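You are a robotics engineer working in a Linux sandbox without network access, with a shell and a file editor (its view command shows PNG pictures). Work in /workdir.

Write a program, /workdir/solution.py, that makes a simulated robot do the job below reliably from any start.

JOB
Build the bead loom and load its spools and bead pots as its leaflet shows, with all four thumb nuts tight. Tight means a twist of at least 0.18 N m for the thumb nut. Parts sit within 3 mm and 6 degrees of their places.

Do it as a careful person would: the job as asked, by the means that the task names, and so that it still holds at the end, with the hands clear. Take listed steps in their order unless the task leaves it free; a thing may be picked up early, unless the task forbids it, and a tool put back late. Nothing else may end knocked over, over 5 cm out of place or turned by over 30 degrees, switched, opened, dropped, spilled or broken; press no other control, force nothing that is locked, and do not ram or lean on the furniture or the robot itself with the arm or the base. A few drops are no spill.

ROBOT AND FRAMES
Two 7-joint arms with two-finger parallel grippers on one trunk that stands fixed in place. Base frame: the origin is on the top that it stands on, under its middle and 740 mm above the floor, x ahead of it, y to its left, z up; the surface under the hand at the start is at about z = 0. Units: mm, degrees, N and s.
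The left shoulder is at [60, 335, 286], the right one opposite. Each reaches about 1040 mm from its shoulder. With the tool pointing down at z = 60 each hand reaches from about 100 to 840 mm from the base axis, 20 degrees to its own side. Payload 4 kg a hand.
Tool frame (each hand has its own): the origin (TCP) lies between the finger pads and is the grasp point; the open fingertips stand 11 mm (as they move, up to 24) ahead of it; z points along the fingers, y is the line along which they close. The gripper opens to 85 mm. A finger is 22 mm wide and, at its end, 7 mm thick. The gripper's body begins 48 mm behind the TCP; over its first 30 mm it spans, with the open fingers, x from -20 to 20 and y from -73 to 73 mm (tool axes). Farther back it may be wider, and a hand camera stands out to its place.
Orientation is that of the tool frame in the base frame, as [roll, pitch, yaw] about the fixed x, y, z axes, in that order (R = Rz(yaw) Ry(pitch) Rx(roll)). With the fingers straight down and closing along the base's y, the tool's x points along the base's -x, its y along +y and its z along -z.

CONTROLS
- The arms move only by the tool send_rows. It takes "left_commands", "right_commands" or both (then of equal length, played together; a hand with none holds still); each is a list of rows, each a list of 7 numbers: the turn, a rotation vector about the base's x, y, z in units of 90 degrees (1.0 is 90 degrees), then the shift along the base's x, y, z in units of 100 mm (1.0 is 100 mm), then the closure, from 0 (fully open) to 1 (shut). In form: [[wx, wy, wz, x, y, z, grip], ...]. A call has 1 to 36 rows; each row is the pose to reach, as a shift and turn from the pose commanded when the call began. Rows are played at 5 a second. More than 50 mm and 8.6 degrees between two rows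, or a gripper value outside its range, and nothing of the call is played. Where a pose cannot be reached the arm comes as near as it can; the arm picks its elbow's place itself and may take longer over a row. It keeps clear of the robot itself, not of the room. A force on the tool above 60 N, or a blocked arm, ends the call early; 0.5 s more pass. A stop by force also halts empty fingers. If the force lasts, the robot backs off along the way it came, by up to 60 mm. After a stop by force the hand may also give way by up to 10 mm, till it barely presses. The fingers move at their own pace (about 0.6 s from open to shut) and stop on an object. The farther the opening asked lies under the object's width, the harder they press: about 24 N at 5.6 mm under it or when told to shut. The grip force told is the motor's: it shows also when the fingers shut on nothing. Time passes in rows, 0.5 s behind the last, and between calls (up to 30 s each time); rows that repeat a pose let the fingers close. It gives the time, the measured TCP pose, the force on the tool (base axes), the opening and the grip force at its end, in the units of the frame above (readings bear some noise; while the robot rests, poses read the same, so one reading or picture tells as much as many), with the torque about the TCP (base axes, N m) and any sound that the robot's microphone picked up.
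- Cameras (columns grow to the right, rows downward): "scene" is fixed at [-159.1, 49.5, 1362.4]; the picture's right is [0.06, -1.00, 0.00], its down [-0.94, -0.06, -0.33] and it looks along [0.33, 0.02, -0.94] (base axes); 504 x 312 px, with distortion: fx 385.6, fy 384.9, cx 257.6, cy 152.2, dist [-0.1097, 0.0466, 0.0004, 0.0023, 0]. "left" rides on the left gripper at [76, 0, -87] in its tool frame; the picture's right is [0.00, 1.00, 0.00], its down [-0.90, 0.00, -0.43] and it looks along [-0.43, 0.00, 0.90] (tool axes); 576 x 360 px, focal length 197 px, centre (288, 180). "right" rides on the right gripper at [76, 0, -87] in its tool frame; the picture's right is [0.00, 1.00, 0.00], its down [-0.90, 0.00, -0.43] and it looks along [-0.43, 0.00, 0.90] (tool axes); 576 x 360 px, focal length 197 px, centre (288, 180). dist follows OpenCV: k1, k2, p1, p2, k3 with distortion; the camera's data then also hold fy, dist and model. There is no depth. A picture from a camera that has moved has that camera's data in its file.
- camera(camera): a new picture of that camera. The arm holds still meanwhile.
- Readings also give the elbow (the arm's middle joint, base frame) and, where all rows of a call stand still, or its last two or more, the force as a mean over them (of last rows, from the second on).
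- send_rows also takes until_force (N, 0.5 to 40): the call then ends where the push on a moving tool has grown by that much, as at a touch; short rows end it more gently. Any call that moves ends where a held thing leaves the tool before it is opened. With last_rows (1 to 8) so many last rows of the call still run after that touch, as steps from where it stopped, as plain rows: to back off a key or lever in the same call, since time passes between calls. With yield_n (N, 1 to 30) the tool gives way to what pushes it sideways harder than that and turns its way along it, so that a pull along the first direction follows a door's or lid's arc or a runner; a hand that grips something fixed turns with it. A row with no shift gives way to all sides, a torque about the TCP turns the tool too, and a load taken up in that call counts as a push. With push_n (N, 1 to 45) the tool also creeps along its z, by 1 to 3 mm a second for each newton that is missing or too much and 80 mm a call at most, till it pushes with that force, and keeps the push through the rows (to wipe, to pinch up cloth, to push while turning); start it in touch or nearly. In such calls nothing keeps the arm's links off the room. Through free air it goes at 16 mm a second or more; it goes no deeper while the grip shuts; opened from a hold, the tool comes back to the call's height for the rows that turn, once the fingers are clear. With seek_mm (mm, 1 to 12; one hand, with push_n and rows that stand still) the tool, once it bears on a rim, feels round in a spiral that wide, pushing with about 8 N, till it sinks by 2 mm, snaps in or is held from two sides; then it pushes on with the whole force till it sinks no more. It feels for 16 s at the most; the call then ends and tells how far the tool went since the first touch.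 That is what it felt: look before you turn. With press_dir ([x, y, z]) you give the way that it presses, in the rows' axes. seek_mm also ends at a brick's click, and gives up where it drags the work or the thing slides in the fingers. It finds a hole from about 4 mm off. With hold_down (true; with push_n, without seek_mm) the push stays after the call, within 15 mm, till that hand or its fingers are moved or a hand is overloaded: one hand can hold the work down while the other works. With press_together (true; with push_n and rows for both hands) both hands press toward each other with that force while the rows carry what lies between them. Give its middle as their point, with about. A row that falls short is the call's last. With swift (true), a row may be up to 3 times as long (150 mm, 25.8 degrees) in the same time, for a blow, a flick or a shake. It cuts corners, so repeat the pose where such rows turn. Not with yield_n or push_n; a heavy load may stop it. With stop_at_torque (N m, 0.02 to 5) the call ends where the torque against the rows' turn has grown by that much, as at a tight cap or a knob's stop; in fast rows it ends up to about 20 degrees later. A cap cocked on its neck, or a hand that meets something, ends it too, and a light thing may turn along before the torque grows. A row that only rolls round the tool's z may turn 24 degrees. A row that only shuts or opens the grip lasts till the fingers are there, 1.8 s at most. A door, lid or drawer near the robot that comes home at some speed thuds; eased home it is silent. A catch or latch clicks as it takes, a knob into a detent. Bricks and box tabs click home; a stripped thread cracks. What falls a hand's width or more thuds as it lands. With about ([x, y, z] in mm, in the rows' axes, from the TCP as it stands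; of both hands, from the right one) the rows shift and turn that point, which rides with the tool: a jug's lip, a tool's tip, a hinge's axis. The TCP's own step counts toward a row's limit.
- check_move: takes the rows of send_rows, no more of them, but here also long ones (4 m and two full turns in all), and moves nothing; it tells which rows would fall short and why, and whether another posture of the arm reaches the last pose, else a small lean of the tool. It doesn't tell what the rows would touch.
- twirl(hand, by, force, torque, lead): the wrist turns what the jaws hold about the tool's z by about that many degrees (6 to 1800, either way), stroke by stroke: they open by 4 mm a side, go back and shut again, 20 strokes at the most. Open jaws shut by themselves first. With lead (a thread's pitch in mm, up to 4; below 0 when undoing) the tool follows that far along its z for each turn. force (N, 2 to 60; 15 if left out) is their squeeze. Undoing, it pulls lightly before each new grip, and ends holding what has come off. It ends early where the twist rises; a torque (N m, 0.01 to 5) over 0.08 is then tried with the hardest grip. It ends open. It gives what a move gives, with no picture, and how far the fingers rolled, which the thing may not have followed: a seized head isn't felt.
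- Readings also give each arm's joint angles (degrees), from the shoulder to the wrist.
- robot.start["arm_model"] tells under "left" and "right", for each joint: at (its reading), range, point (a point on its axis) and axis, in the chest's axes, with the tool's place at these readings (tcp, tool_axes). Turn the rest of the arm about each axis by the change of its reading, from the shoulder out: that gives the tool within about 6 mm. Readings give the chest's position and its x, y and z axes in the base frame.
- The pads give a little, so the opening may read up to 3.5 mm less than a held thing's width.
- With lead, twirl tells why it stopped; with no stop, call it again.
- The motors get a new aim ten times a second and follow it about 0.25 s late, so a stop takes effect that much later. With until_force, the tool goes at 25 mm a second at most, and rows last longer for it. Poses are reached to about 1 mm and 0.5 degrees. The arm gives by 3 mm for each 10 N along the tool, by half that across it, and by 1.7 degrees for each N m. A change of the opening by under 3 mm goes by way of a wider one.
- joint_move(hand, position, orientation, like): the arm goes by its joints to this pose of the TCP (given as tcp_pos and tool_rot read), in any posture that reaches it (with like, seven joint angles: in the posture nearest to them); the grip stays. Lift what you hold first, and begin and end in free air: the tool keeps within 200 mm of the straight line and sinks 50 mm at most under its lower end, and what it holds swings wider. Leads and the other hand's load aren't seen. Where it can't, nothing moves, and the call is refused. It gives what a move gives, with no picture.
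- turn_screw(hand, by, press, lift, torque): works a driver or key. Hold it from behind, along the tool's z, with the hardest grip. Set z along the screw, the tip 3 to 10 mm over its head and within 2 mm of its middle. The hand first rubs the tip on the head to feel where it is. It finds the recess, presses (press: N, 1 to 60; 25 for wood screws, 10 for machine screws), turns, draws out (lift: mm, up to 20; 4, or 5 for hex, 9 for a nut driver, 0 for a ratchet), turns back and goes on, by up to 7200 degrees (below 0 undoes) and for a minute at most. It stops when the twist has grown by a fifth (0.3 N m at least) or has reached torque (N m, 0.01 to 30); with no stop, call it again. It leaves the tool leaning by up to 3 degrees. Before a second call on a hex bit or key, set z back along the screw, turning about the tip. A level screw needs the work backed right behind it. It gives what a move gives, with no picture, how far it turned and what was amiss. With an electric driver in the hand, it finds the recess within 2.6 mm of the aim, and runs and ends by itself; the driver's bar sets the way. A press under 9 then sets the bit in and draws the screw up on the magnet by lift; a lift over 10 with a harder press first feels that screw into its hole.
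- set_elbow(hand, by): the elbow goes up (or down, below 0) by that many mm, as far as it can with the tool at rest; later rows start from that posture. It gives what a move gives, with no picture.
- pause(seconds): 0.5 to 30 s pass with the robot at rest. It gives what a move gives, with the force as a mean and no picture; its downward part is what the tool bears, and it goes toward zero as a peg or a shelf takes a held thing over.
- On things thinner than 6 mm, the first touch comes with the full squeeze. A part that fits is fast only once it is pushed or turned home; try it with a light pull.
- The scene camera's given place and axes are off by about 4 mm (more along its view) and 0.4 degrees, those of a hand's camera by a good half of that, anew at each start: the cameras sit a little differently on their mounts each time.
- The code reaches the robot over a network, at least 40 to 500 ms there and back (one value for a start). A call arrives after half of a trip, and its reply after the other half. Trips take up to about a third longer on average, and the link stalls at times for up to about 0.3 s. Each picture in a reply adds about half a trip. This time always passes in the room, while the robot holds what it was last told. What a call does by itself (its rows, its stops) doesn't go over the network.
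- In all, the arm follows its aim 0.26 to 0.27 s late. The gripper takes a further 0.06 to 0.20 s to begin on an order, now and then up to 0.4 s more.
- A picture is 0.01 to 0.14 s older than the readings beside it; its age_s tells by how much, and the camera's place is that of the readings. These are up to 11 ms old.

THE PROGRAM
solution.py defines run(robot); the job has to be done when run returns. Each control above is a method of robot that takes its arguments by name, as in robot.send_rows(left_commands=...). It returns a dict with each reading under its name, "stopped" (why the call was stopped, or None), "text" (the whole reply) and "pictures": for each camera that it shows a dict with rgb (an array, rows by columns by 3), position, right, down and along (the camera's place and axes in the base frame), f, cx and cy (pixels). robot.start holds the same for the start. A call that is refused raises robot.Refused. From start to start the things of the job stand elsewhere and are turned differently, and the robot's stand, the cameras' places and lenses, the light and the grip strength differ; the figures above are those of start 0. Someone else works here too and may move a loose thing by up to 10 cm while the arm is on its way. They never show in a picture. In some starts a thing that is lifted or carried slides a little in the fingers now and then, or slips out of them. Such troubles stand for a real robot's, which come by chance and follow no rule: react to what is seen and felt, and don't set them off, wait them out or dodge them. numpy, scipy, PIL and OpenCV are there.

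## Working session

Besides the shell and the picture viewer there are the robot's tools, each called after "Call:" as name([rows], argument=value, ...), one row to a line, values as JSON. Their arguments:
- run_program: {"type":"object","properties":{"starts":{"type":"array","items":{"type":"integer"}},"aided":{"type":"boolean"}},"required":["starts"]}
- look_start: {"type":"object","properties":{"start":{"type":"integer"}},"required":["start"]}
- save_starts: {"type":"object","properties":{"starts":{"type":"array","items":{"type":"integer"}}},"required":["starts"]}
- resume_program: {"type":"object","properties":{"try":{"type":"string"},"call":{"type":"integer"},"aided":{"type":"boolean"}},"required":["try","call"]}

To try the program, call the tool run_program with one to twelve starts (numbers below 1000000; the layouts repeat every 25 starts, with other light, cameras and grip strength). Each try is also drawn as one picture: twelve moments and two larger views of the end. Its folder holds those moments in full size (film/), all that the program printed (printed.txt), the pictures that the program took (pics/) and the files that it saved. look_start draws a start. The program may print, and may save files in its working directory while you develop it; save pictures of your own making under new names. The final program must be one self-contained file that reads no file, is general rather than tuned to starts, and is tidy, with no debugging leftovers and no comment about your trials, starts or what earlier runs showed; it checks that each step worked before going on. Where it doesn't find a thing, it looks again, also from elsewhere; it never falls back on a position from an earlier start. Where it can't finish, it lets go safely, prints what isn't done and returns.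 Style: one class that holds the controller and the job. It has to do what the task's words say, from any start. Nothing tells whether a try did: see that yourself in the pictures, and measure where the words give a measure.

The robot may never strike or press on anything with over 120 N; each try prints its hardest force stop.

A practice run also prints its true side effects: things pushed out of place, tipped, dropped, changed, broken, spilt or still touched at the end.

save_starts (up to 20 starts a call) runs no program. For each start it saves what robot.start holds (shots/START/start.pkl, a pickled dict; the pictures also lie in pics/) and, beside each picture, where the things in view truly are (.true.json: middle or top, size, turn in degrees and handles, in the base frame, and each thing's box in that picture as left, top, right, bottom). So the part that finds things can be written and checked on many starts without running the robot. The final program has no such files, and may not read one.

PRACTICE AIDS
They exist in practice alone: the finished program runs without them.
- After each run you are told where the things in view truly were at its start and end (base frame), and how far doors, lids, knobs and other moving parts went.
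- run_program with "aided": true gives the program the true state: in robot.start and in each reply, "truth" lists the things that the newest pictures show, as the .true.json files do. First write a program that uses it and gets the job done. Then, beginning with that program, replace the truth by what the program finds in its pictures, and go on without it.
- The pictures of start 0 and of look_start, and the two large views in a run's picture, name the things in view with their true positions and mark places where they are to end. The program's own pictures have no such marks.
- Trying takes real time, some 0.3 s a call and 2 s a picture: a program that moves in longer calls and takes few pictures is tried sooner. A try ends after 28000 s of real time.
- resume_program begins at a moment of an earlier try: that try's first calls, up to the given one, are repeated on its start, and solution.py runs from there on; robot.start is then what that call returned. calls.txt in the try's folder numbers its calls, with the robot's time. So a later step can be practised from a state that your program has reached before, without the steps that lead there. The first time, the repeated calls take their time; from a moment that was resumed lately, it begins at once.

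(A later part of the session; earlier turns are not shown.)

```bash
cd /workdir && cat src/a_geom.py src/b_parts.py src/c_arm.py
```

```text
"""Builds the bead loom and loads its bead pots and spools as its leaflet shows.

Units are mm, degrees and N. A pose is a 4 x 4 matrix in the robot's base frame.
"""
from collections import Counter
from functools import cache
from itertools import islice, product
from types import SimpleNamespace

import cv2
import numpy as np
from scipy import ndimage
from scipy.sparse.csgraph import dijkstra
from scipy.spatial import KDTree
from scipy.spatial.transform import Rotation

# ---------------------------------------------------------------- geometry


def pose(shift=(0, 0, 0), turn=(0, 0, 0)):
    """The pose with this position and this rotation vector."""
    m = np.eye(4)
    m[:3, :3] = Rotation.from_rotvec(turn, degrees=True).as_matrix()
    m[:3, 3] = shift
    return m


def spin(yaw):
    return pose(turn=(0, 0, yaw))


def pitch(angle):
    return pose(turn=(0, angle, 0))


def raised(m, height):
    """A pose, or each of many, moved straight up."""
    m = m.copy()
    m[..., 2, 3] += height
    return m


def inverse(m):
    return np.linalg.inv(m)


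def carry(m, points):
    """Points taken out of the frame m (or out of each of many)."""
    return np.asarray(points, float) @ np.swapaxes(m[..., :3, :3], -1, -2) + m[..., None, :3, 3]


def turn_between(a, b):
    """The rotation vector, in base axes, that turns the pose a into b."""
    return Rotation.from_matrix(b[..., :3, :3] @ np.swapaxes(a[..., :3, :3], -1, -2)).as_rotvec(degrees=True)


def norm(v):
    return np.linalg.norm(v, axis=-1)


def grid(*axes):
    return np.stack(np.meshgrid(*axes, indexing='ij'), -1).reshape(-1, len(axes)).astype(float)


def span(low, high, step):
    """Evenly spread values from low to high, at most step apart."""
    return np.linspace(low, high, int(np.ceil((high - low) / step)) + 1)


def box(low, high, stuff):
    low, high = np.array(low, float), np.array(high, float)
    return SimpleNamespace(round=False, centre=(low + high) / 2, half=(high - low) / 2, stuff=stuff)


def rod(radius, z0, z1, stuff, x=0, y=0):
    """A cylinder along z."""
    return SimpleNamespace(round=True, centre=np.array([x, y, (z0 + z1) / 2]),
                           half=np.array([radius, radius, (z1 - z0) / 2]), stuff=stuff)


def inside(solids, points):
    found = np.zeros(len(points), bool)
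    for s in solids:
        d = np.abs(points - s.centre)
        if s.round:
            found |= (norm(d[:, :2]) < s.half[0]) & (d[:, 2] < s.half[2])
        else:
            found |= (d < s.half).all(1)
    return found


def ray_entry(s, eye, rays, shrink=0.0):
    """Where each ray eye + t * ray enters the solid, as t; infinite where it misses."""
    origin, half = eye - s.centre, s.half - shrink
    rays = np.where(np.abs(rays) < 1e-9, 1e-9, rays)
    a, b = (-half - origin) / rays, (half - origin) / rays
    near, far = np.minimum(a, b), np.maximum(a, b)
    if s.round:
        square = (rays[:, :2] ** 2).sum(1)
        middle = -(rays[:, :2] @ origin[:2]) / square
        chord = np.sqrt(np.maximum(middle ** 2 - (origin[:2] @ origin[:2] - half[0] ** 2) / square, 0))
        enter, leave = np.maximum(middle - chord, near[:, 2]), np.minimum(middle + chord, far[:, 2])
    else:
        enter, leave = near.max(1), far.min(1)
    return np.where((enter < leave) & (enter > 0), enter, np.inf)


def skin(s, step):
    """Points all over a solid's surface."""
    z = span(-s.half[2], s.half[2], step)
    if not s.round:
        points = grid(span(-s.half[0], s.half[0], step), span(-s.half[1], s.half[1], step), z)
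        return s.centre + points[(np.abs(points) > s.half - 1e-6).any(1)]
    rings = [(s.half[0], h) for h in z] + [(r, h) for r in span(0, s.half[0], step)[:-1] for h in z[[0, -1]]]
    return s.centre + np.vstack([circle(r, max(int(2 * np.pi * r / step), 8))[0] + (0, 0, h) for r, h in rings])


def prism(profile, half, step):
    """Points all over a body with this outline in y and z, from -half to half in x."""
    profile = np.array(profile, np.float32)
    rim = np.vstack([np.linspace(a, b, int(norm(b - a) / step) + 1, endpoint=False)
                     for a, b in zip(profile, np.roll(profile, -1, 0))])
    face = grid(*(span(low, high, step) for low, high in zip(profile.min(0), profile.max(0))))
    face = face[[cv2.pointPolygonTest(profile, point, False) > 0 for point in face]]
    return np.vstack([np.insert(rim, 0, x, 1) for x in span(-half, half, step)] + [np.insert(face, 0, x, 1) for x in (-half, half)])


def circle(radius, count):
    """Points round the z axis, with their tangents and outward directions."""
    angle = (np.arange(count) + 0.5) * 2 * np.pi / count
    out = np.c_[np.cos(angle), np.sin(angle), np.zeros(count)]
    return radius * out, np.cross((0, 0, 1), out), out


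def sharp_edges(solids, step):
    """Points on the outer edges of a body made of solids, with their tangents."""
    found = []
    for s in solids:
        if s.round:
            points, along, out = circle(s.half[0], max(int(2 * np.pi * s.half[0] / step), 8))
            found += [(s.centre + points + (0, 0, z), along, out, np.cross(out, along))
                      for z in (-s.half[2], s.half[2])]
            continue
        for axis in range(3):
            along, u, v = np.roll(np.eye(3), -axis, 0)
            count = max(int(2 * s.half[axis] / step), 2)
            line = s.centre + np.outer((np.arange(count) + 0.5) / count * 2 - 1, along * s.half)
            found += [(line + (i * u + j * v) * s.half, *np.tile([[along], [u], [v]], (1, count, 1)))
                      for i in (-1, 1) for j in (-1, 1)]
    points, along, u, v = (np.vstack(column) for column in zip(*found))
    filled = sum(inside(solids, points + 0.3 * (i * u + j * v)).astype(int) for i in (-1, 1) for j in (-1, 1))
    return points[filled % 2 == 1], along[filled % 2 == 1]


# ---------------------------------------------------------------- the kit


def shape(solids, holes=(), grips=(), lifts=(), rests=((0, 0, 0),), leans=(), tips=(), flips=(), step=3.0, round_about_z=False):
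    """The model of a part.

    holes: (x, y, z, radius) of each hole's mouth.
    grips: (point, closing axis, width, how far the fingertips go past the point).
    lifts: more such grips, good only for taking it out of a tight place.
    rests: the turns in which it can lie; the first one is upright.
    leans: the turns in which it may lean on something.
    tips: the turns from which it falls into the nearest rest when it is let go.
    flips: the poses, other than turns about z of a round part, in which it looks the same.
    """
    points, along = sharp_edges([s for s in solids if s.stuff != 'coil'], step)
    for x, y, z, radius in holes:
        rim, tangent, _ = circle(radius, max(int(2 * np.pi * radius / step), 10))
        points, along = np.vstack([points, rim + (x, y, z)]), np.vstack([along, tangent])
    cloud = np.vstack([skin(s, 1.4 * step) for s in solids])
    middle = (cloud.min(0) + cloud.max(0)) / 2
    core = grid(*(span(low + 1, high - 1, step) for low, high in zip(cloud.min(0), cloud.max(0))))

    def laid(turns):
        poses = [pose(turn=turn) @ pose(-middle) for turn in turns]
        return [raised(m, -carry(m, cloud)[:, 2].min()) for m in poses]

    return SimpleNamespace(solids=solids, holes=holes, grips=grips, lifts=lifts, edge_points=points, edge_along=along,
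                           cloud=cloud, core=core[inside(solids, core)], middle=middle,
                           radius=norm(cloud - middle).max(), step=step, rests=laid(rests), leans=laid(leans), tips=laid(tips),
                           flips=[np.eye(4), *flips], round=round_about_z)


def pot(colour):
    return shape([rod(13, 0, 25, colour), rod(14, 25, 31, colour)],
                 grips=[((0, 0, 26), Y, 28, 12)], lifts=[((0, 0, 15.5), Z, 31, 6)],
                 rests=[(0, 0, 0), (0, 88, 0), (0, 180, 0)], round_about_z=True)


def spool(colour):
    return shape([rod(13.5, 0, 2, 'white'), rod(12, 2, 34, colour), rod(13.5, 34, 36, 'white')],
                 holes=[(0, 0, 0, 3.5), (0, 0, 36, 3.5)],
                 grips=[((0, 0, 32), Y, 26.5, 16)], lifts=[((0, 0, 18), Z, 36, 6)],
                 rests=[(0, 0, 0), (0, 90, 0)], flips=[pose((0, 0, 36), (0, 180, 0))], round_about_z=True)


X, Y, Z = np.eye(3)
STUDS = [(u, v) for u in (78, -78) for v in (26, -54)]
SHAPES = {
    'base': shape([box((-145, -70, 0), (145, 70, 18), 'wood')]
                  + [rod(3, 18, 94, 'steel', u, v) for u, v in STUDS]
                  + [rod(3, 18, 30, 'wood', u / 78 * 102, v) for u, v in STUDS],
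                  holes=[(u, -26, 18, 14.5) for u in (-40, 0, 40)] + [(u, 50, 18, 4.1) for u in (-28, 28)], step=4.5),
    'rack': shape([box((-140, -16, 0), (140, 16, 14), 'wood')]
                  + [rod(2.3, 14, 20, 'steel', u, 0) for u in (-81, -27, 27, 81)],
                  holes=[(u, 0, 14, 4.1) for u in (-122, 122)], flips=[spin(180)], step=4.5),
    'cheek': shape([box((-35.5, -8, 0), (-13.5, 8, 52), 'walnut'), box((-13.5, -8, 0), (15, 8, 35), 'walnut'),
                    box((15, -8, 0), (24, 8, 23), 'walnut'), box((24, -8, 0), (35.5, 8, 35), 'walnut')],
                   holes=[(-24.5, 0, 52, 3.45), (-0.5, 0, 35, 3.45)],
                   grips=[((-24.5, 0, 36), Y, 16, 16), ((-24.5, 0, 44), Y, 16, 6), ((-4, 0, 26), Y, 16, 12)],
                   lifts=[((0, 0, 24), X, 71, 6), ((-24.5, 0, 46), X, 22, 6), ((29.5, 0, 28), Y, 16, 8)],
                   rests=[(0, 0, 0), (90, 0, 0), (-90, 0, 0), (0, -90, 0), (0, 90, 0), (0, 160.9, 0)]),
    'roller': shape([rod(10, -30.5, 30.5, 'wood'), rod(4, -52, 52, 'steel'),
                     rod(12.3, 52, 62.5, 'black'), rod(12.3, -62.5, -52, 'black')],
                    grips=[((0, 0, z), Y, 20, 6) for z in (0, -16, 16)], lifts=[((0, 0, z), Y, 23.5, 6) for z in (-57, 57)],
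                    rests=[(0, 90, 0)], flips=[pitch(180)], round_about_z=True),
    'comb': shape([box((-10, -52, 0), (10, 52, 12), 'wood'), box((-3.5, -26, 12), (3.5, 26, 19), 'coil')],
                  holes=[(0, y, z, 3.5) for y in (-40, 40) for z in (0, 12)],
                  grips=[((0, y, 6), X, 20, 3.5) for y in (0, -18, 18)] + [((0, y, 9), X, 20, 3) for y in (0, -18, 18)],
                  lifts=[((0, y, 16.5), X, 7.2, 2.4) for y in (0, -14, 14)]
                  + [((0, 0, 9.5), Z, 19, 6), ((-0.25, 0, 6.25), pitch(-133)[:3, 0], 23, 6)],
                  rests=[(0, 0, 0), (0, 90, 0), (0, 133, 0)], tips=[(0, 42, 0), (0, 108, 0)], flips=[spin(180)]),
    'nut': shape([rod(9, 0, 6, 'brass'), rod(12.9, 6, 16, 'brass')], holes=[(0, 0, 0, 3), (0, 0, 16, 3)],
                 grips=[((0, 0, z), Y, 25.7, depth) for z, depth in ((11, 4.5), (8.5, 3), (13, 3))], lifts=[((0, 0, 8), Z, 16, 6)],
                 rests=[(0, 0, 0), (0, 57, 0), (0, 90, 0), (0, 180, 0)], leans=[(0, 28, 0), (0, 140, 0)],
                 step=2.5, round_about_z=True),
    'pin': shape([rod(3.4, 0, 13, 'steel'), rod(8, 13, 23, 'black'), rod(3, 23, 62, 'steel')],
                 grips=[((0, 0, 44), Y, 6, 13), ((0, 0, 21.5), Y, 16, 4)], lifts=[((0, 0, 18), Y, 16, 4), ((0, 0, 31), Z, 62, 3)],
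                 rests=[(0, 0, 0), (0, 97, 0)], leans=[(0, 72, 0), (0, 45, 0)], step=2.0, round_about_z=True),
    'leaflet': shape([box((6, -210, -2), (303, 210, 0), 'white')], step=9.0),
    'red pot': pot('red'), 'white pot': pot('white'), 'teal pot': pot('teal'),
    'blue spool': spool('blue'), 'yellow spool': spool('yellow'),
}

# Each stuff's brightness, red less green and green less blue (logarithms, from the green mat's), and their spread.
COLOURS = {
    'mat': ((-0.2, 0, 0), (0.7, 0.03, 0.04)),
    'grey mat': ((0, 0.06, -0.04), (0.7, 0.03, 0.05)),
    'wood': ((-0.1, 0.23, 0.18), (0.6, 0.045, 0.07)),
    'walnut': ((-0.8, 0.44, 0.21), (0.6, 0.075, 0.11)),
    'brass': ((-0.45, 0.23, 0.54), (0.7, 0.05, 0.12)),
    'steel': ((-0.3, 0.11, 0.02), (0.6, 0.09, 0.15)),
    'coil': ((-0.3, 0.14, 0), (0.4, 0.05, 0.08)),
    'black': ((-1.15, 0.08, -0.04), (0.4, 0.06, 0.11)),
    'white': ((0.3, 0.065, -0.095), (0.4, 0.02, 0.03)),
    'yellow': ((-0.3, 0.28, 0.78), (0.5, 0.04, 0.2)),
    'red': ((-0.7, 1.0, 0), (0.5, 0.3, 0.07)),
    'teal': ((-0.55, -0.7, -0.12), (0.45, 0.25, 0.06)),
    'blue': ((-0.8, -0.3, -0.5), (0.55, 0.12, 0.12)),
}

# The leaflet's steps: the part, its seat on the loom's base, and how far it slides down into it.
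STEPS = [
    [('cheek', pose((u / 78 * 102.5, v, 18), (0, 0, 0 if u > 0 else 180)), 76) for u, v in STUDS],
    [('roller', pose((u, -14, 45), (90, 0, 0)), 12) for u in (122, -122)],
    [('comb', pose((u, -14, 70)), 24) for u in (78, -78)],
    [('nut', pose((u, v, 82)), 5.6) for u, v in STUDS],
    [(name, pose((u, -26, 6)), 12) for name, u in (('red pot', -40), ('white pot', 0), ('teal pot', 40))],
    [('pin', pose((u, 50, 5)), 13) for u in (-28, 28)],
    [(name, pose((u, 50, 28)), 39) for name, u in (('blue spool', -28), ('yellow spool', 28))],
]
STEPS = [[SimpleNamespace(kind=kind, seat=seat, depth=depth, number=number)
          for number, (kind, seat, depth) in enumerate(step)] for step in STEPS]
KIT = Counter(place.kind for step in STEPS for place in step)
THREAD = 6.4    # a nut slides down its stud to this height above its seat; the rest takes turning
RUN_DOWN = 1980     # degrees by which a nut can be turned briskly, of about 2160
STROKE = 70     # degrees a time, for the rest
LIGHT_GRIP = 22     # the gap to ask for on a nut that is being spun
TWIST = 0.25    # N m, well over the 0.18 that count as tight

# The room, from the far left corner of the green mat.
MAT = (330, 605)
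WALLS = (230, 39)
LEAFLETS = [pose((5, y, 0), (0, -60, 0)) for y in (-306, -903)]     # roughly
NEIGHBOUR = -640    # the things of another job lie to the right of this

# ---------------------------------------------------------------- the robot's body

DOWN = pitch(180)
MOUNT = np.array([[0, -0.9027, -0.4303, 75.67], [1, 0, 0, 0], [0, -0.4303, 0.9027, -87], [0, 0, 0, 1]])
WRIST = 310             # from the TCP back to the wrist's middle
COLUMN = 47             # the radius of an arm's column
SHUNNED = 10            # the robot keeps its hands this far from a column
ELBOW = 76              # the radius of an elbow
TRAVEL = 130            # the hand's lowest point crosses the table at this height
ALL_JOINTS, BUT_SWIVEL = [0, 1, 2, 3, 4, 5, 6], [0, 1, 3, 4, 5, 6]
PARKED = (0, -25, 0, 60, 0, 60)
HIGH_POSTURES = [(15, 95, 70), (-5, 95, 55), (-20, 120, 80)]     # shoulder, elbow and wrist, for getting round things


def fingertip(gap):
    """How far the fingertips stand ahead of the TCP."""
    return np.sqrt(57.5 ** 2 - (gap / 2 - 5.7) ** 2) - 33


def hand_boxes(shut, wide):
    """The hand as boxes (low corner, high corner) in the tool's frame, for y >= 0, as its gap goes
    from shut to wide: first the fingers and the palm, then what is mounted on the wrist."""
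    y, out, tip, back = shut / 2, wide / 2, fingertip(shut), fingertip(wide)
    return np.array([[(-11.5, y, back - 38), (11.5, out + 7.5, tip)],
                     [(-11, y, back - 40), (11, out + 13.5, tip - 6)],
                     [(-17, y, back - 52), (17, out + 34, tip - 35)],
                     [(-20, 4 + shut / 5, -95), (20, 63 + 0.16 * wide, tip - 50)],
                     [(-20, 0, -100), (20, 40, -48)],
                     [(-59, 0, -125), (-28, 23, -78)],
                     [(36, 0, -123), (100, 25, -77)],
                     [(30, 0, -183), (88, 49, -140)]])


@cache
def hand_points(shut, wide):
    """Points all over the hand as its gap goes from shut to wide."""
    y, out, tip, back = shut / 2, wide / 2, fingertip(shut), fingertip(wide)
    knuckle = min(61 + 0.17 * wide, 68)
    finger = [(y, tip), (y + 7.5, tip), (out + 7.5, back), (out + 7.5, back - 6), (out + 13.5, back - 6),
              (out + 13.5, back - 38), (y, back - 38)]
    link = [(y, tip - 38), (y + 13.5, tip - 36), (out + 29, back - 43), (out + 31, back - 48), (knuckle, -57 - 0.27 * shut),
            (knuckle, -70 - 0.27 * wide), (41, -100), (0, -100), (0, -48)]
    palm = [(y + 1, tip - 42), (out + 15, back - 42), (41, -75), (41, -130), (0, -130), (0, -48)]
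    half = np.vstack([prism(finger, 11.3, 4), prism(link, 15, 7), prism(palm, 20, 8)])
    mounted = [skin(box(low * (1, 0, 1) - high * Y, high, 'black'), 9) for low, high in hand_boxes(shut, wide)[5:]]
    return np.vstack([half, half * (1, -1, 1), skin(rod(39, -135, -92, 'black'), 9), *mounted])


def corners(boxes):
    """The corners of hand boxes and of their mirror images."""
    picks = grid((0, 1), (0, 1), (0, 1))
    points = (boxes[:, :1] + picks * (boxes[:, 1:] - boxes[:, :1])).reshape(-1, 3)
    return np.vstack([points, points * (1, -1, 1)])


def box_distance(boxes, points):
    """Signed distance of points in the tool's frame from the nearest hand box."""
    x, y, z = (points[..., k].astype(np.float32) for k in range(3))
    y = np.abs(y)
    least = np.full(x.shape, np.inf, np.float32)
    for low, high in boxes.astype(np.float32):
        dx, dz = np.maximum(low[0] - x, x - high[0]), np.maximum(low[2] - z, z - high[2])
        dy = np.maximum(low[1] - y, y - high[1]) if low[1] > 0 else y - high[1]
        outer = np.sqrt(np.maximum(dx, 0) ** 2 + np.maximum(dy, 0) ** 2 + np.maximum(dz, 0) ** 2)
        least = np.minimum(least, outer + np.minimum(np.maximum(np.maximum(dx, dy), dz), 0))
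    return least


def balls(points, radius):
    """Rows of x, y, z and radius."""
    points = np.asarray(points, float)
    return np.concatenate([points, np.full(points.shape[:-1] + (1,), float(radius))], -1)


def forward(arm, joints):
    """For rows of joint angles: the tool's poses, and each joint's point and axis."""
    joints = np.atleast_2d(joints)
    turn, shift = np.tile(np.eye(3), (len(joints), 1, 1)), np.tile(arm.chest, (len(joints), 1))
    points, axes = [], []
    for j, (axis, point) in enumerate(zip(arm.axis, arm.point)):
        cross = np.cross(np.eye(3), axis)
        angle = np.radians(joints[:, j] - arm.at[j])[:, None, None]
        points.append(turn @ point + shift)
        axes.append(turn @ axis)
        turn = turn @ (np.eye(3) + np.sin(angle) * cross + (1 - np.cos(angle)) * cross @ cross)
        shift = points[-1] - turn @ point
    tools = np.tile(np.eye(4), (len(joints), 1, 1))
    tools[:, :3, :3], tools[:, :3, 3] = turn @ arm.tool_axes.T, turn @ arm.tcp + shift
    return tools, np.stack(points, 1), np.stack(axes, 1)


def approach(arm, joints, tools, free, rounds):
    """The joint angles, brought toward the tool poses with the least change of the free joints;
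    and whether each pose is reached inside the joints' ranges."""
    joints = np.array(np.broadcast_to(joints, (len(tools), 7)), float)
    low, high = arm.range[:, 0] + (2, 2, 2, 23, 2, 2, 8), arm.range[:, 1] - (2, 2, 2, 2, 2, 2, 8)
    for _ in range(rounds):
        now, points, axes = forward(arm, joints)
        miss = np.c_[tools[:, :3, 3] - now[:, :3, 3], 300 * np.radians(turn_between(now, tools))]
        moves = np.concatenate([np.cross(axes, now[:, None, :3, 3] - points), 300 * axes], 2)[:, free]
        change = np.degrees(moves @ np.linalg.solve(moves.transpose(0, 2, 1) @ moves + 25 * np.eye(6), miss[..., None]))
        joints[:, free] += change[..., 0] / np.maximum(np.abs(change).max(1) / 25, 1)
        joints[:, :6] = np.clip(joints[:, :6], low[:6], high[:6])
    return joints, (norm(miss) < 0.5) & (joints[:, 6] > low[6]) & (joints[:, 6] < high[6])


def solve_joints(arm, tools, swivel=0.0):
    """Elbow-up joint angles for the tool poses, with the third joint at swivel; and whether each pose is reached."""
    wrist = tools[:, :3, 3] - WRIST * tools[:, :3, 2] - arm.chest - arm.point[0]
    joints = np.tile([0.0, 30, 0, 100, 0, 60, 0], (len(tools), 1))
    joints[:, 2] = swivel
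    joints[:, 0] = np.degrees(np.arctan2(wrist[:, 1], wrist[:, 0])) * np.sign(arm.axis[0, 2])
    now, _, axes = forward(arm, joints)
    across = np.cross(now[:, :3, 0], tools[:, :3, 0]) + np.cross(now[:, :3, 1], tools[:, :3, 1])
    aligned = (now[:, :3, :2] * tools[:, :3, :2]).sum((1, 2))
    joints[:, 6] = np.degrees(np.arctan2((across * axes[:, 6]).sum(1), aligned))
    joints = approach(arm, joints, tools, BUT_SWIVEL, 14)[0]
    joints[:, 6] = (joints[:, 6] + 180) % 360 - 180
    return approach(arm, joints, tools, BUT_SWIVEL, 1)


def follow(arm, joints, path):
    """Where the arm's own choice of posture takes the joints along a path of tool poses; and whether it gets there."""
    for tools in path:
        joints = approach(arm, joints, tools, ALL_JOINTS, 1)[0]
    return approach(arm, joints, path[-1], ALL_JOINTS, 3)


def arm_balls(arm, joints):
    """Balls that cover the arm from its shoulder to the gripper's body, for rows of joint angles."""
    tools, points, _ = forward(arm, joints)
    flange = tools[:, :3, 3] - 130 * tools[:, :3, 2]
    links = [(points[:, 1], points[:, 3], 54, 9), (points[:, 3], points[:, 5], 48, 7), (points[:, 5], flange, 42, 7)]
    return np.concatenate([balls(np.linspace(a, b, count + 1, axis=1)[:, 1:], radius)
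                           for a, b, radius, count in links] + [balls(points[:, 3:4], ELBOW)], 1)


def stand_balls(arms):
    """Balls that cover the arms' columns and the mast between them."""
    found = [balls(grid([0], [0], range(0, 1000, 25)), 20), balls(grid([0], [0], (10, 40)), 52),
             balls(grid(range(-90, 31, 20), (-12, 12), (85, 110)), 28)]
    for arm in arms:
        x, y, _ = arm.chest + arm.point[0]
        found += [balls(grid([x], [y], range(0, 160, 20)), COLUMN), balls(grid([x], [y], range(180, 310, 25)), COLUMN + 5)]
    return np.vstack(found)
```

```bash
cd /workdir && cat src/g_grip.py src/m_class.py
```

```text
# ---------------------------------------------------------------- grips

STEEPEST = 64                           # the most that the hand leans from straight down
MARGINS = (1.5, 3, 5, 8)                # room beside the hand
MARGIN_COSTS = np.array([np.inf, 5, 2, 0.5, 0])
RELIEF_REACH = 230
STAGING = 8                             # the cost of setting a part down and taking it anew
DROPS = (0, 3, 8)                       # how high over the table it may be let go

# How the open hand may stand to its grip: (wider than the part by, off its middle by, leaning by, turned by).
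SQUARELY = [(extra, 0, 0, 0) for extra in (17, 11, 7)]
ASKEW = [(extra, aside, lean, turn) for extra, aside in ((17, 0), (11, 0), (5, 0), (28, 0), (26, 8), (26, -8), (42, 16), (42, -16))
         for lean in (0, 10, -10, 20, -20) for turn in (0, 20, -20)]


@cache
def grips_of(kind):
    """The ways to hold a part: the tool's pose in the part's frame, the point held (in the tool's),
    the part's width there, how unsure the hold is, and whether it is exact enough for seating the part."""
    model, found = SHAPES[kind], []
    sites = [(site, min(rank, 1), True) for rank, site in enumerate(model.grips)] + [(site, 3, False) for site in model.lifts]
    for (point, axis, width, depth), rank, exact in sites:
        angles = [0] if model.round and axis[2] else range(0, 360, 15)
        sides = [1] if model.round and not axis[2] else [1, -1]
        offsets = [(aside, deep, (aside != 0) + (deep < depth)) for aside in (0, -7, 7) for deep in {depth, min(depth, 4)}]
        for angle, side, (aside, deep, cost) in product(angles, sides, offsets + [(-9, 2, 6), (9, 2, 6)]):
            ahead = pose(turn=axis * angle)[:3, :3] @ (Y if axis[0] else X)
            tool, held = pose(point), np.array([aside, 0, fingertip(width) - deep])
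            tool[:3, :3] = np.c_[np.cross(side * axis, ahead), side * axis, ahead]
            tool = tool @ pose(-held)
            if box_distance(hand_boxes(width, width), carry(inverse(tool), model.cloud)).min() > -0.6:
                found.append(SimpleNamespace(tool=tool, held=held, width=width, cost=rank + cost, exact=exact))
    return found


def awkwardness(tools):
    """What it costs to come at a part with these tool poses: the hand's lean, and the slope along which it closes."""
    lean = np.degrees(np.arccos(np.clip(-tools[..., 2, 2], -1, 1)))
    slope = np.degrees(np.arcsin(np.clip(np.abs(tools[..., 2, 1]), 0, 1)))
    return np.where((lean < STEEPEST) & (slope < 50), (lean / 20) ** 2 + (slope / 9) ** 2, np.inf)


def lowest(tools, points):
    return (tools[..., 2, :3] @ points.T).min(-1) + tools[..., 2, 3]


@cache
def layings(kind):
    """The poses in which a part may be let go over the table, each with about what it costs to get it upright from there."""
    model, grips = SHAPES[kind], grips_of(kind)

    def handiness(where):
        tools = variants(kind, where)[:, None] @ np.array([grip.tool for grip in grips])
        floors = [lowest(tools[:, k], hand_points(grip.width, grip.width + 7)) for k, grip in enumerate(grips)]
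        return np.where(np.transpose(floors) > 2, awkwardness(tools), np.inf).min(0)

    releases = [(np.argmin([tilt_from(rest, where) for rest in model.rests]), raised(where, drop), 2 * drop)
                for where, drop in product(model.rests + model.tips, DROPS)]
    takes = np.array([handiness(rest) for rest in model.rests]) + [STAGING + grip.cost for grip in grips]
    moves = np.full((len(model.rests),) * 2, np.inf)
    for end, where, cost in releases:
        moves[end] = np.minimum(moves[end], cost + (takes + handiness(where)).min(1))
    left = np.minimum(dijkstra(moves, indices=0), 300)
    return [(where, cost + left[end]) for end, where, cost in releases]


def relief(middle, items, discs=(), walls=(np.inf, np.inf)):
    """How high the hand has to stay round a place, mm by mm, for each of the margins."""
    low = np.floor(middle[:2]) - RELIEF_REACH
    heights = np.zeros((2 * RELIEF_REACH,) * 2, np.float32)
    for x, y, z, radius in sorted(discs, key=lambda disc: disc[2] + disc[3]):
        cv2.circle(heights, (int(y - low[1]), int(x - low[0])), int(round(radius)), float(z + radius), -1)
    for item in items:
        cloud = cloud_of(item)[:, :2] - low
        (i0, j0), (i1, j1) = np.clip([cloud.min(0) - 1, cloud.max(0) + 2], 0, len(heights)).astype(int)
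        if i0 < i1 and j0 < j1:
            eye = np.array([*middle[:2], 1e7])
            spots = grid(low[0] + np.arange(i0, i1) + 0.5, low[1] + np.arange(j0, j1) + 0.5, [0])
            tops = eye[2] * (1 - depth_of(item, eye, spots - eye).min(0))
            heights[i0:i1, j0:j1] = np.maximum(heights[i0:i1, j0:j1], tops.reshape(i1 - i0, j1 - j0))
    i, j = np.clip(walls - low, 0, len(heights)).astype(int)
    heights[i:] = heights[:, j:] = 1e4
    brushes = [(np.hypot(*np.mgrid[-8:9, -8:9]) <= margin).astype(np.uint8) for margin in MARGINS]
    return SimpleNamespace(low=low, maps=np.stack([cv2.dilate(heights, brush) + 2 for brush in brushes], -1))


def side_rooms(ground, item, shifts, above=4):
    """How far a part on the table stays from all that is higher than above, if it is moved by each of the shifts;
    below 0 where it lies under something."""
    free = ground.maps[..., 0] < above + 2
    room = ndimage.distance_transform_edt(free) - ndimage.distance_transform_edt(~free)
    i, j = np.clip(cloud_of(item)[::3, :2] + shifts[:, None, :2] - ground.low, 0, len(room) - 1).astype(int).T
    return room[i, j].min(0)


@cache
def pushers():
    """Poses of the shut hand in which its fingertips hover just over the origin."""
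    found = []
    for lean, way, roll in grid((0, 20, 40, 58), range(0, 360, 45), range(0, 360, 90)):
        if lean or not way:
            tool = spin(way) @ pitch(lean) @ spin(roll) @ DOWN
            points = carry(tool, hand_points(0, 0))
            tips = points[points[:, 2] < points[:, 2].min() + 8]
            found.append(pose((*-(tips.min(0) + tips.max(0))[:2] / 2, 2.6 - tips[:, 2].min())) @ tool)
    return np.array(found)


def margins_kept(ground, tools, points):
    """For each tool pose, how many of the margins the hand's points keep as they come straight down to it."""
    kept = np.full(len(tools), len(MARGINS))
    for some in (points[::23], points[::5], points):
        for batch in np.array_split(np.flatnonzero(kept), len(some) * np.count_nonzero(kept) // 400000 + 1):
            x, y, z = np.moveaxis(carry(tools[batch], some), -1, 0)
            i, j = (np.clip(v - start, 0, len(ground.maps) - 1).astype(int) for v, start in zip((x, y), ground.low))
            kept[batch] = (z[..., None] > ground.maps[i, j]).all(1).sum(1)
    return kept


class LoomBuilder:
    """The controller and the job."""

    def __init__(self, robot):
        self.robot = robot
        self.reply = robot.start
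        self.arms = {hand: self.describe_arm(hand) for hand in ('left', 'right')}
        self.stand = stand_balls(self.arms.values())
        self.corner = None          # the green mat's far left corner
        self.base = None            # the loom's base
        self.things = []            # all that has been found: the base, the rack and the parts
        self.leaflets = []
        self.clutter = np.zeros((0, 4))
        self.views = []             # the pictures of the first look round
        self.turned = Counter()     # for each stud, how far the fingers have turned its nut
        self.tight = set()          # the studs whose nuts are tight
        self.failures = []          # the arms and tool poses with which something went wrong

    # ------------------------------------------------------------ readings and plain moves

    def describe_arm(self, hand):
        model = self.robot.start['arm_model'][hand]
        arm = SimpleNamespace(hand=hand, chest=np.array(self.reply['chest position'], float), mount=MOUNT,
                              calibrated=False, tint=np.array([4.75, -0.03, 0.18]), parked=False, closure=0.0, held=None,
                              refusals=[],
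                              **{key: np.array(model[key], float)
                                 for key in ('at', 'range', 'point', 'axis', 'tcp', 'tool_axes')})
        arm.axis /= norm(arm.axis)[:, None]
        arm.clockwise = np.sign(arm.axis[6] @ arm.tool_axes[2])
        arm.aim = self.tool(arm)
        return arm

    def other(self, arm):
        return self.arms['right' if arm.hand == 'left' else 'left']

    def tool(self, arm):
        m = pose(self.reply[arm.hand + '_tcp_pos'])
        m[:3, :3] = Rotation.from_euler('xyz', self.reply[arm.hand + '_tool_rot'], degrees=True).as_matrix()
        return m

    def joints(self, arm):
        return np.array(self.reply[arm.hand + '_joint angles'], float)

    def gap(self, arm):
        return float(np.clip(self.reply[arm.hand + '_finger_gap'], 0, 85))

    def rows_to(self, arm, target, step):
        turn, shift = turn_between(arm.aim, target), target[:3, 3] - arm.aim[:3, 3]
        count = int(np.clip(np.ceil(max(norm(shift) / step, norm(turn) / 5)), 1, 34))
        return {arm.hand + '_commands': [[*map(float, min(i / count, 1) * np.r_[turn / 90, shift / 100]), arm.closure]
                                         for i in range(1, count + 2)]}

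    def can_slide(self, arm, target):
        return 'fall short' not in self.robot.check_move(**self.rows_to(arm, target, 25))['text']

    def arrived(self, arm, target):
        """Whether the last move ended at its target; if not, the next one starts from where the tool is."""
        reached = not self.reply['stopped'] and norm(self.tool(arm)[:3, 3] - target[:3, 3]) < 5
        arm.aim = target if reached else self.tool(arm)
        return reached

    def slide(self, arm, target, step=25.0, **guard):
        """Moves the tool on a straight line. Returns whether it got there."""
        self.reply = self.robot.send_rows(**self.rows_to(arm, target, step), **guard)
        return self.arrived(arm, target)

    def creep(self, arm, target, force=5):
        """Slides slowly, and stops at a touch."""
        return self.slide(arm, target, step=5, until_force=force)

    def settle(self, arm, target, tolerance=0.6):
        """Takes out what the joints' friction has left between the tool and its target."""
        for _ in range(3):
            miss = target[:3, 3] - self.tool(arm)[:3, 3]
            if norm(miss * (1, 1, 0.7)) < tolerance:
                break
            if not self.creep(arm, pose(0.7 * miss) @ arm.aim):
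                break
        arm.aim = pose(target[:3, 3] - arm.aim[:3, 3]) @ arm.aim

    def rise(self, arm):
        """Lifts the hand, and what it holds, straight up to where it can travel."""
        for _ in range(2):
            height = TRAVEL - lowest(self.tool(arm), corners(self.carried_boxes(arm)))
            if height < 10 or self.slide(arm, raised(arm.aim, height)):
                break

    def set_gap(self, arm, gap):
        arm.closure = float(np.clip(1 - gap / 85, 0, 1))
        self.reply = self.robot.send_rows(**{arm.hand + '_commands': [[0.0] * 6 + [arm.closure]] * 2})
        if self.reply['stopped']:
            arm.aim = self.tool(arm)

    # ------------------------------------------------------------ keeping clear

    def obstacles(self, but=None):
        """Balls for all that stands on the table, and for the leaflets."""
        return np.vstack([balls(cloud_of(t), 0.3) for t in self.things if t is not but]
                         + [balls(cloud_of(t), 3) for t in self.leaflets] + [self.clutter])

    def wall_room(self, points):
        return (self.corner + WALLS - points[..., :2]).min(-1)

    def hand_room(self, tools, boxes, obstacles):
        """How far the hand stays from the walls, the stand and the obstacles at each tool pose."""
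        outline = carry(tools, corners(boxes))
        room = self.wall_room(outline).min(1) - 3
        low, high = outline.min(1), outline.max(1)
        obstacles = np.vstack([obstacles, self.stand + (0, 0, 0, 4)])
        reach = obstacles[:, 3:] + 15
        obstacles = obstacles[((obstacles[:, :3] > low.min(0) - reach) & (obstacles[:, :3] < high.max(0) + reach)).all(1)]
        reach = obstacles[:, 3:] + 15
        for i in np.flatnonzero(room > 0):
            near = obstacles[((obstacles[:, :3] > low[i] - reach) & (obstacles[:, :3] < high[i] + reach)).all(1)]
            local = (near[:, :3] - tools[i, :3, 3]) @ tools[i, :3, :3]
            room[i] = (box_distance(boxes, local) - near[:, 3]).min(initial=min(room[i], 15))
        return room

    def arm_room(self, arm, joints, obstacles, other_joints):
        """How far the arm's links stay from everything else, for each row of joint angles."""
        links = arm_balls(arm, joints)
        room = (self.wall_room(links) - links[..., 3]).min(1)
        room = np.minimum(room, (links[..., 2] - links[..., 3]).min(1) - 15)
        own = norm(self.stand[:, :2] - (arm.chest + arm.point[0])[:2]) < 1
        other = self.other(arm)
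        other_hand = carry(forward(other, other_joints)[0][0], grid((-30, 50), [0], (-110, -50)).tolist() + [(0, 0, 0)])
        shunned = self.stand + np.outer(np.abs(self.stand[:, 1]) > 100, (0, 0, 0, 11))
        robot = np.vstack([shunned[~own], arm_balls(other, other_joints)[0], balls(other_hand, 65)])
        for group, which in ((robot, links), (self.stand[own], links[:, 12:])):
            gaps = norm(which[:, :, None, :3] - group[:, :3]) - which[:, :, None, 3] - group[:, 3]
            room = np.minimum(room, gaps.min((1, 2)) - 15)
        low = links[..., 2] - links[..., 3] < obstacles[:, 2].max() + 20
        if low.any():
            gaps = np.full(low.shape, np.inf)
            gaps[low] = KDTree(obstacles[:, :3]).query(links[low][:, :3], distance_upper_bound=90)[0] - links[low][:, 3]
            room = np.minimum(room, gaps.min(1) - 3)
        return room

    def carried_boxes(self, arm):
        """The hand as it is now, with what it holds."""
        boxes = hand_boxes(self.gap(arm), self.gap(arm))
        if arm.held is None:
            return boxes
        cloud = carry(arm.held.grip, SHAPES[arm.held.kind].cloud)
        cloud[:, 1] = np.abs(cloud[:, 1])
        return np.vstack([boxes, [[(cloud[:, 0].min(), 0, cloud[:, 2].min()), cloud.max(0)]]])

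    def way_is_clear(self, arm, a, b, obstacles):
        """Whether the arm can go straight from the joint angles a to b."""
        if any(np.abs([a, b] - refused).max() < 10 for refused in arm.refusals):
            return False
        joints = np.linspace(a, b, int(np.abs(b - a).max() / 4) + 3)
        tools = forward(arm, joints)[0]
        path = tools[:, :3, 3]
        line = np.linspace(path[0], path[-1], 30)
        if norm(path[:, None] - line).min(1).max() > 170 or path[:, 2].min() < line[:, 2].min() - 35:
            return False
        boxes = self.carried_boxes(arm)
        room = np.minimum(self.hand_room(tools, boxes, obstacles),
                          self.arm_room(arm, joints, obstacles, self.joints(self.other(arm))))
        room = np.minimum(room, carry(tools, corners(boxes))[..., 2].min(1) - 90)
        progress = np.linspace(0, 1, len(room)) * np.abs(b - a).max()
        wanted = np.minimum(np.minimum(room[0] + progress / 4, room[-1] + progress[::-1] / 4), 12)
        return bool((room >= wanted - 1).all())

    def find_way(self, arm, goal):
        """Joint angles to pass on the way to the goal's, the goal's included; None if there is no way."""
        obstacles, start = self.obstacles(arm.held), self.joints(arm)
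        if self.way_is_clear(arm, start, goal, obstacles):
            return [goal]
        ends = forward(arm, [start, goal])[0]
        stops = [approach(arm, [start, goal], raised(ends, height), BUT_SWIVEL, 10) for height in (70, 160)]
        stops = [q for joints, reached in stops for q in joints[reached]]
        turn = (start[6] + goal[6]) / 2
        headings = [(heading, turn) for heading in span(*sorted((start[0], goal[0])), 50)]
        for heading, turn in {*headings, (start[0], start[6]), (goal[0], goal[6]), (0, turn), (45, turn), (-45, turn)}:
            stops += [np.array([heading, lean, 0, elbow, 0, wrist, turn]) for lean, elbow, wrist in HIGH_POSTURES]
        stops = np.array(stops)
        tools = forward(arm, stops)[0]
        roomy = np.minimum(self.hand_room(tools, self.carried_boxes(arm), obstacles),
                           self.arm_room(arm, stops, obstacles, self.joints(self.other(arm)))) > 3
        nodes = np.vstack([start, goal, stops[roomy]])
        cost = 50 + np.abs(nodes[:, None] - nodes).max(2)
        cost[0, 1] = cost[1, 0] = np.inf
        cost[np.abs(nodes[:, None, 0] - nodes[:, 0]) > 110] = np.inf
        tried = set()
        for _ in range(80):
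            before = dijkstra(cost, indices=1, return_predecessors=True)[1]
            if before[0] < 0:
                break
            way = [0]
            while way[-1] != 1:
                way.append(before[way[-1]])
            for i, j in zip(way, way[1:]):
                if (i, j) not in tried and not self.way_is_clear(arm, nodes[i], nodes[j], obstacles):
                    cost[i, j] = cost[j, i] = np.inf
                    break
                tried.add((i, j))
            else:
                return list(nodes[way[1:]])
        return None

    def swing(self, arm, joints, tool):
        """Moves the joints straight to the tool pose, in the posture nearest to these angles. Returns whether it got there."""
        try:
            self.reply = self.robot.joint_move(
                hand=arm.hand, position=tool[:3, 3].tolist(), like=joints.tolist(),
                orientation=Rotation.from_matrix(tool[:3, :3]).as_euler('xyz', degrees=True).tolist())
        except self.robot.Refused:
            arm.refusals.append(np.array([self.joints(arm), joints]))
            return False
        arm.parked = False
        return self.arrived(arm, tool)

    def travel(self, arm, joints, target=None):
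        """Takes the arm through free air to these joint angles, and its tool to the target. Returns whether it got there."""
        for _ in range(2):
            way, refusals = self.find_way(arm, joints), len(arm.refusals)
            if way is None:
                break
            tools = list(forward(arm, way)[0])
            if target is not None:
                tools[-1] = target
            if all(self.swing(arm, stop, tool) for stop, tool in zip(way, tools)):
                return True
            if len(arm.refusals) == refusals:
                break
        return False

    def parked_joints(self, arm):
        return np.array([*PARKED, np.clip(self.joints(arm)[6], -150, 150)], float)

    def park(self, arm):
        """Stands the arm up, out of the other's way."""
        if not arm.parked:
            arm.parked = self.travel(arm, self.parked_joints(arm))
        return arm.parked

    def go(self, arm, joints, target):
        return self.park(self.other(arm)) and self.travel(arm, joints, target)

    # ------------------------------------------------------------ looking

    def make_view(self, arm, picture):
        tool = self.tool(arm)
        axes = np.array([picture['right'], picture['down'], picture['along']]).T
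        tool[:3, :3] = Rotation.from_matrix(axes @ MOUNT[:3, :3].T).as_matrix()
        view = SimpleNamespace(arm=arm, tool=tool, gap=self.gap(arm), rgb=sharpened(picture['rgb']))
        self.aim_view(view)
        return view

    def aim_view(self, view):
        """Sets the view's camera pose from what is known of its mount."""
        view.camera = view.tool @ view.arm.mount
        screen = hand_screen(view.arm.mount, view.gap, 2 if view.arm.calibrated else 8)
        view.screen = screened(screen, view.camera, self.stand)

    def snap(self, arm):
        return self.make_view(arm, self.robot.camera(camera=arm.hand)['pictures'][arm.hand])

    def find_room(self):
        """Finds the mat, and with it the walls and the leaflets."""
        self.views = [self.make_view(arm, self.robot.start['pictures'][hand]) for hand, arm in self.arms.items()]
        self.corner = find_mat(self.views)
        for hand in ('left', 'right', 'left'):
            if self.corner is None:
                arm = self.arms[hand]
                self.slide(arm, raised(arm.aim, 60), until_force=8)
                self.views.append(self.snap(arm))
                self.corner = find_mat(self.views)
        if self.corner is not None:
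            self.leaflets = [t for leaflet in LEAFLETS for t in self.leaflet_places(leaflet, [-20], (-60, 60))]
        return self.corner is not None

    def leaflet_places(self, leaflet, xs, ys):
        return [thing('leaflet', pose((*self.corner + shift, 0)) @ leaflet) for shift in grid(xs, ys)]

    def table_cells(self, step, widen=0):
        """Points over the part of the table where the kit may lie."""
        x, y = self.corner
        cells = grid(span(x - 570, x + 90 + widen, step), span(y - 700 - 2 * widen, y + 15, step), [15])
        hidden = (norm(cells[:, None, :2] - self.stand[:, :2]) < self.stand[:, 3]).any(1)
        for leaflet in LEAFLETS:
            hidden |= (cells[:, 0] > x - 5) & (np.abs(cells[:, 1] - y - leaflet[1, 3]) < 220)
        return cells[~hidden]

    def look_over(self, cells, times, arms, known=(), most=14, height=195, apart=70):
        """Takes pictures until each cell has been seen from so many places that lie apart, the known views included.
        The lower the hand, the nearer they have to be."""
        low, high = cells.min(0) - 100, cells.max(0) + 100
        tools = np.array([pose((x, y, height), (0, 0, yaw)) @ pitch(tilt) @ DOWN
                          for x, y in grid(span(low[0], high[0], 85), span(low[1], high[1], 85))
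                          for yaw in (0, 90, 180, 270) for tilt in (0, -25)])
        obstacles = self.obstacles()
        tools = tools[self.hand_room(tools, hand_boxes(85, 85), obstacles) > 12]
        screen = hand_screen(MOUNT, 85, 6)
        blockers = np.vstack([self.stand[::2], obstacles[obstacles[:, 2] > 45][::25] + (0, 0, 0, 12)])

        def worth(camera):
            _, _, clear = sighted(SimpleNamespace(camera=camera, screen=screen), cells)
            rays, to_blockers = cells - camera[:3, 3], blockers[:, :3] - camera[:3, 3]
            length = norm(rays)
            ahead = rays / length[:, None] @ to_blockers.T
            blocked = (ahead < length[:, None] - 20) & (norm(to_blockers) ** 2 - ahead ** 2 < blockers[:, 3] ** 2)
            return (clear & ~blocked.any(1)) * np.clip((110 + 2 * height - length) / 130, 0, 1)

        options = []
        for arm in arms:
            joints, reached = solve_joints(arm, tools)
            reached &= np.abs(joints[:, 0]) < 110
            reached[reached] = self.arm_room(arm, joints[reached], obstacles, self.parked_joints(self.other(arm))) > 12
            options += [(arm, q, tool, worth(tool @ MOUNT)) for q, tool in zip(joints[reached], tools[reached])]
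        views = list(known)
        for _ in range(most):
            lacking = np.maximum(times - sum(worth(v.camera) for v in views), np.zeros(len(cells)))
            options = [o for o in options if all(norm((o[2] @ MOUNT - v.camera)[:3, 3]) > apart for v in views)]
            gains = np.array([np.minimum(gain, lacking) @ lacking / times for _, _, _, gain in options])
            if gains.max(initial=0) < 0.004 * len(cells):
                break
            effort = [500 + np.abs(q - self.joints(arm)).max() + 300 * arm.parked for arm, q, _, _ in options]
            arm, q, tool, _ = options.pop(np.argmax(gains / effort))
            if self.go(arm, q, tool):
                if self.gap(arm) < 80 and arm.held is None:
                    self.set_gap(arm, 85)
                views.append(self.snap(arm))
        return views[len(known):]
```

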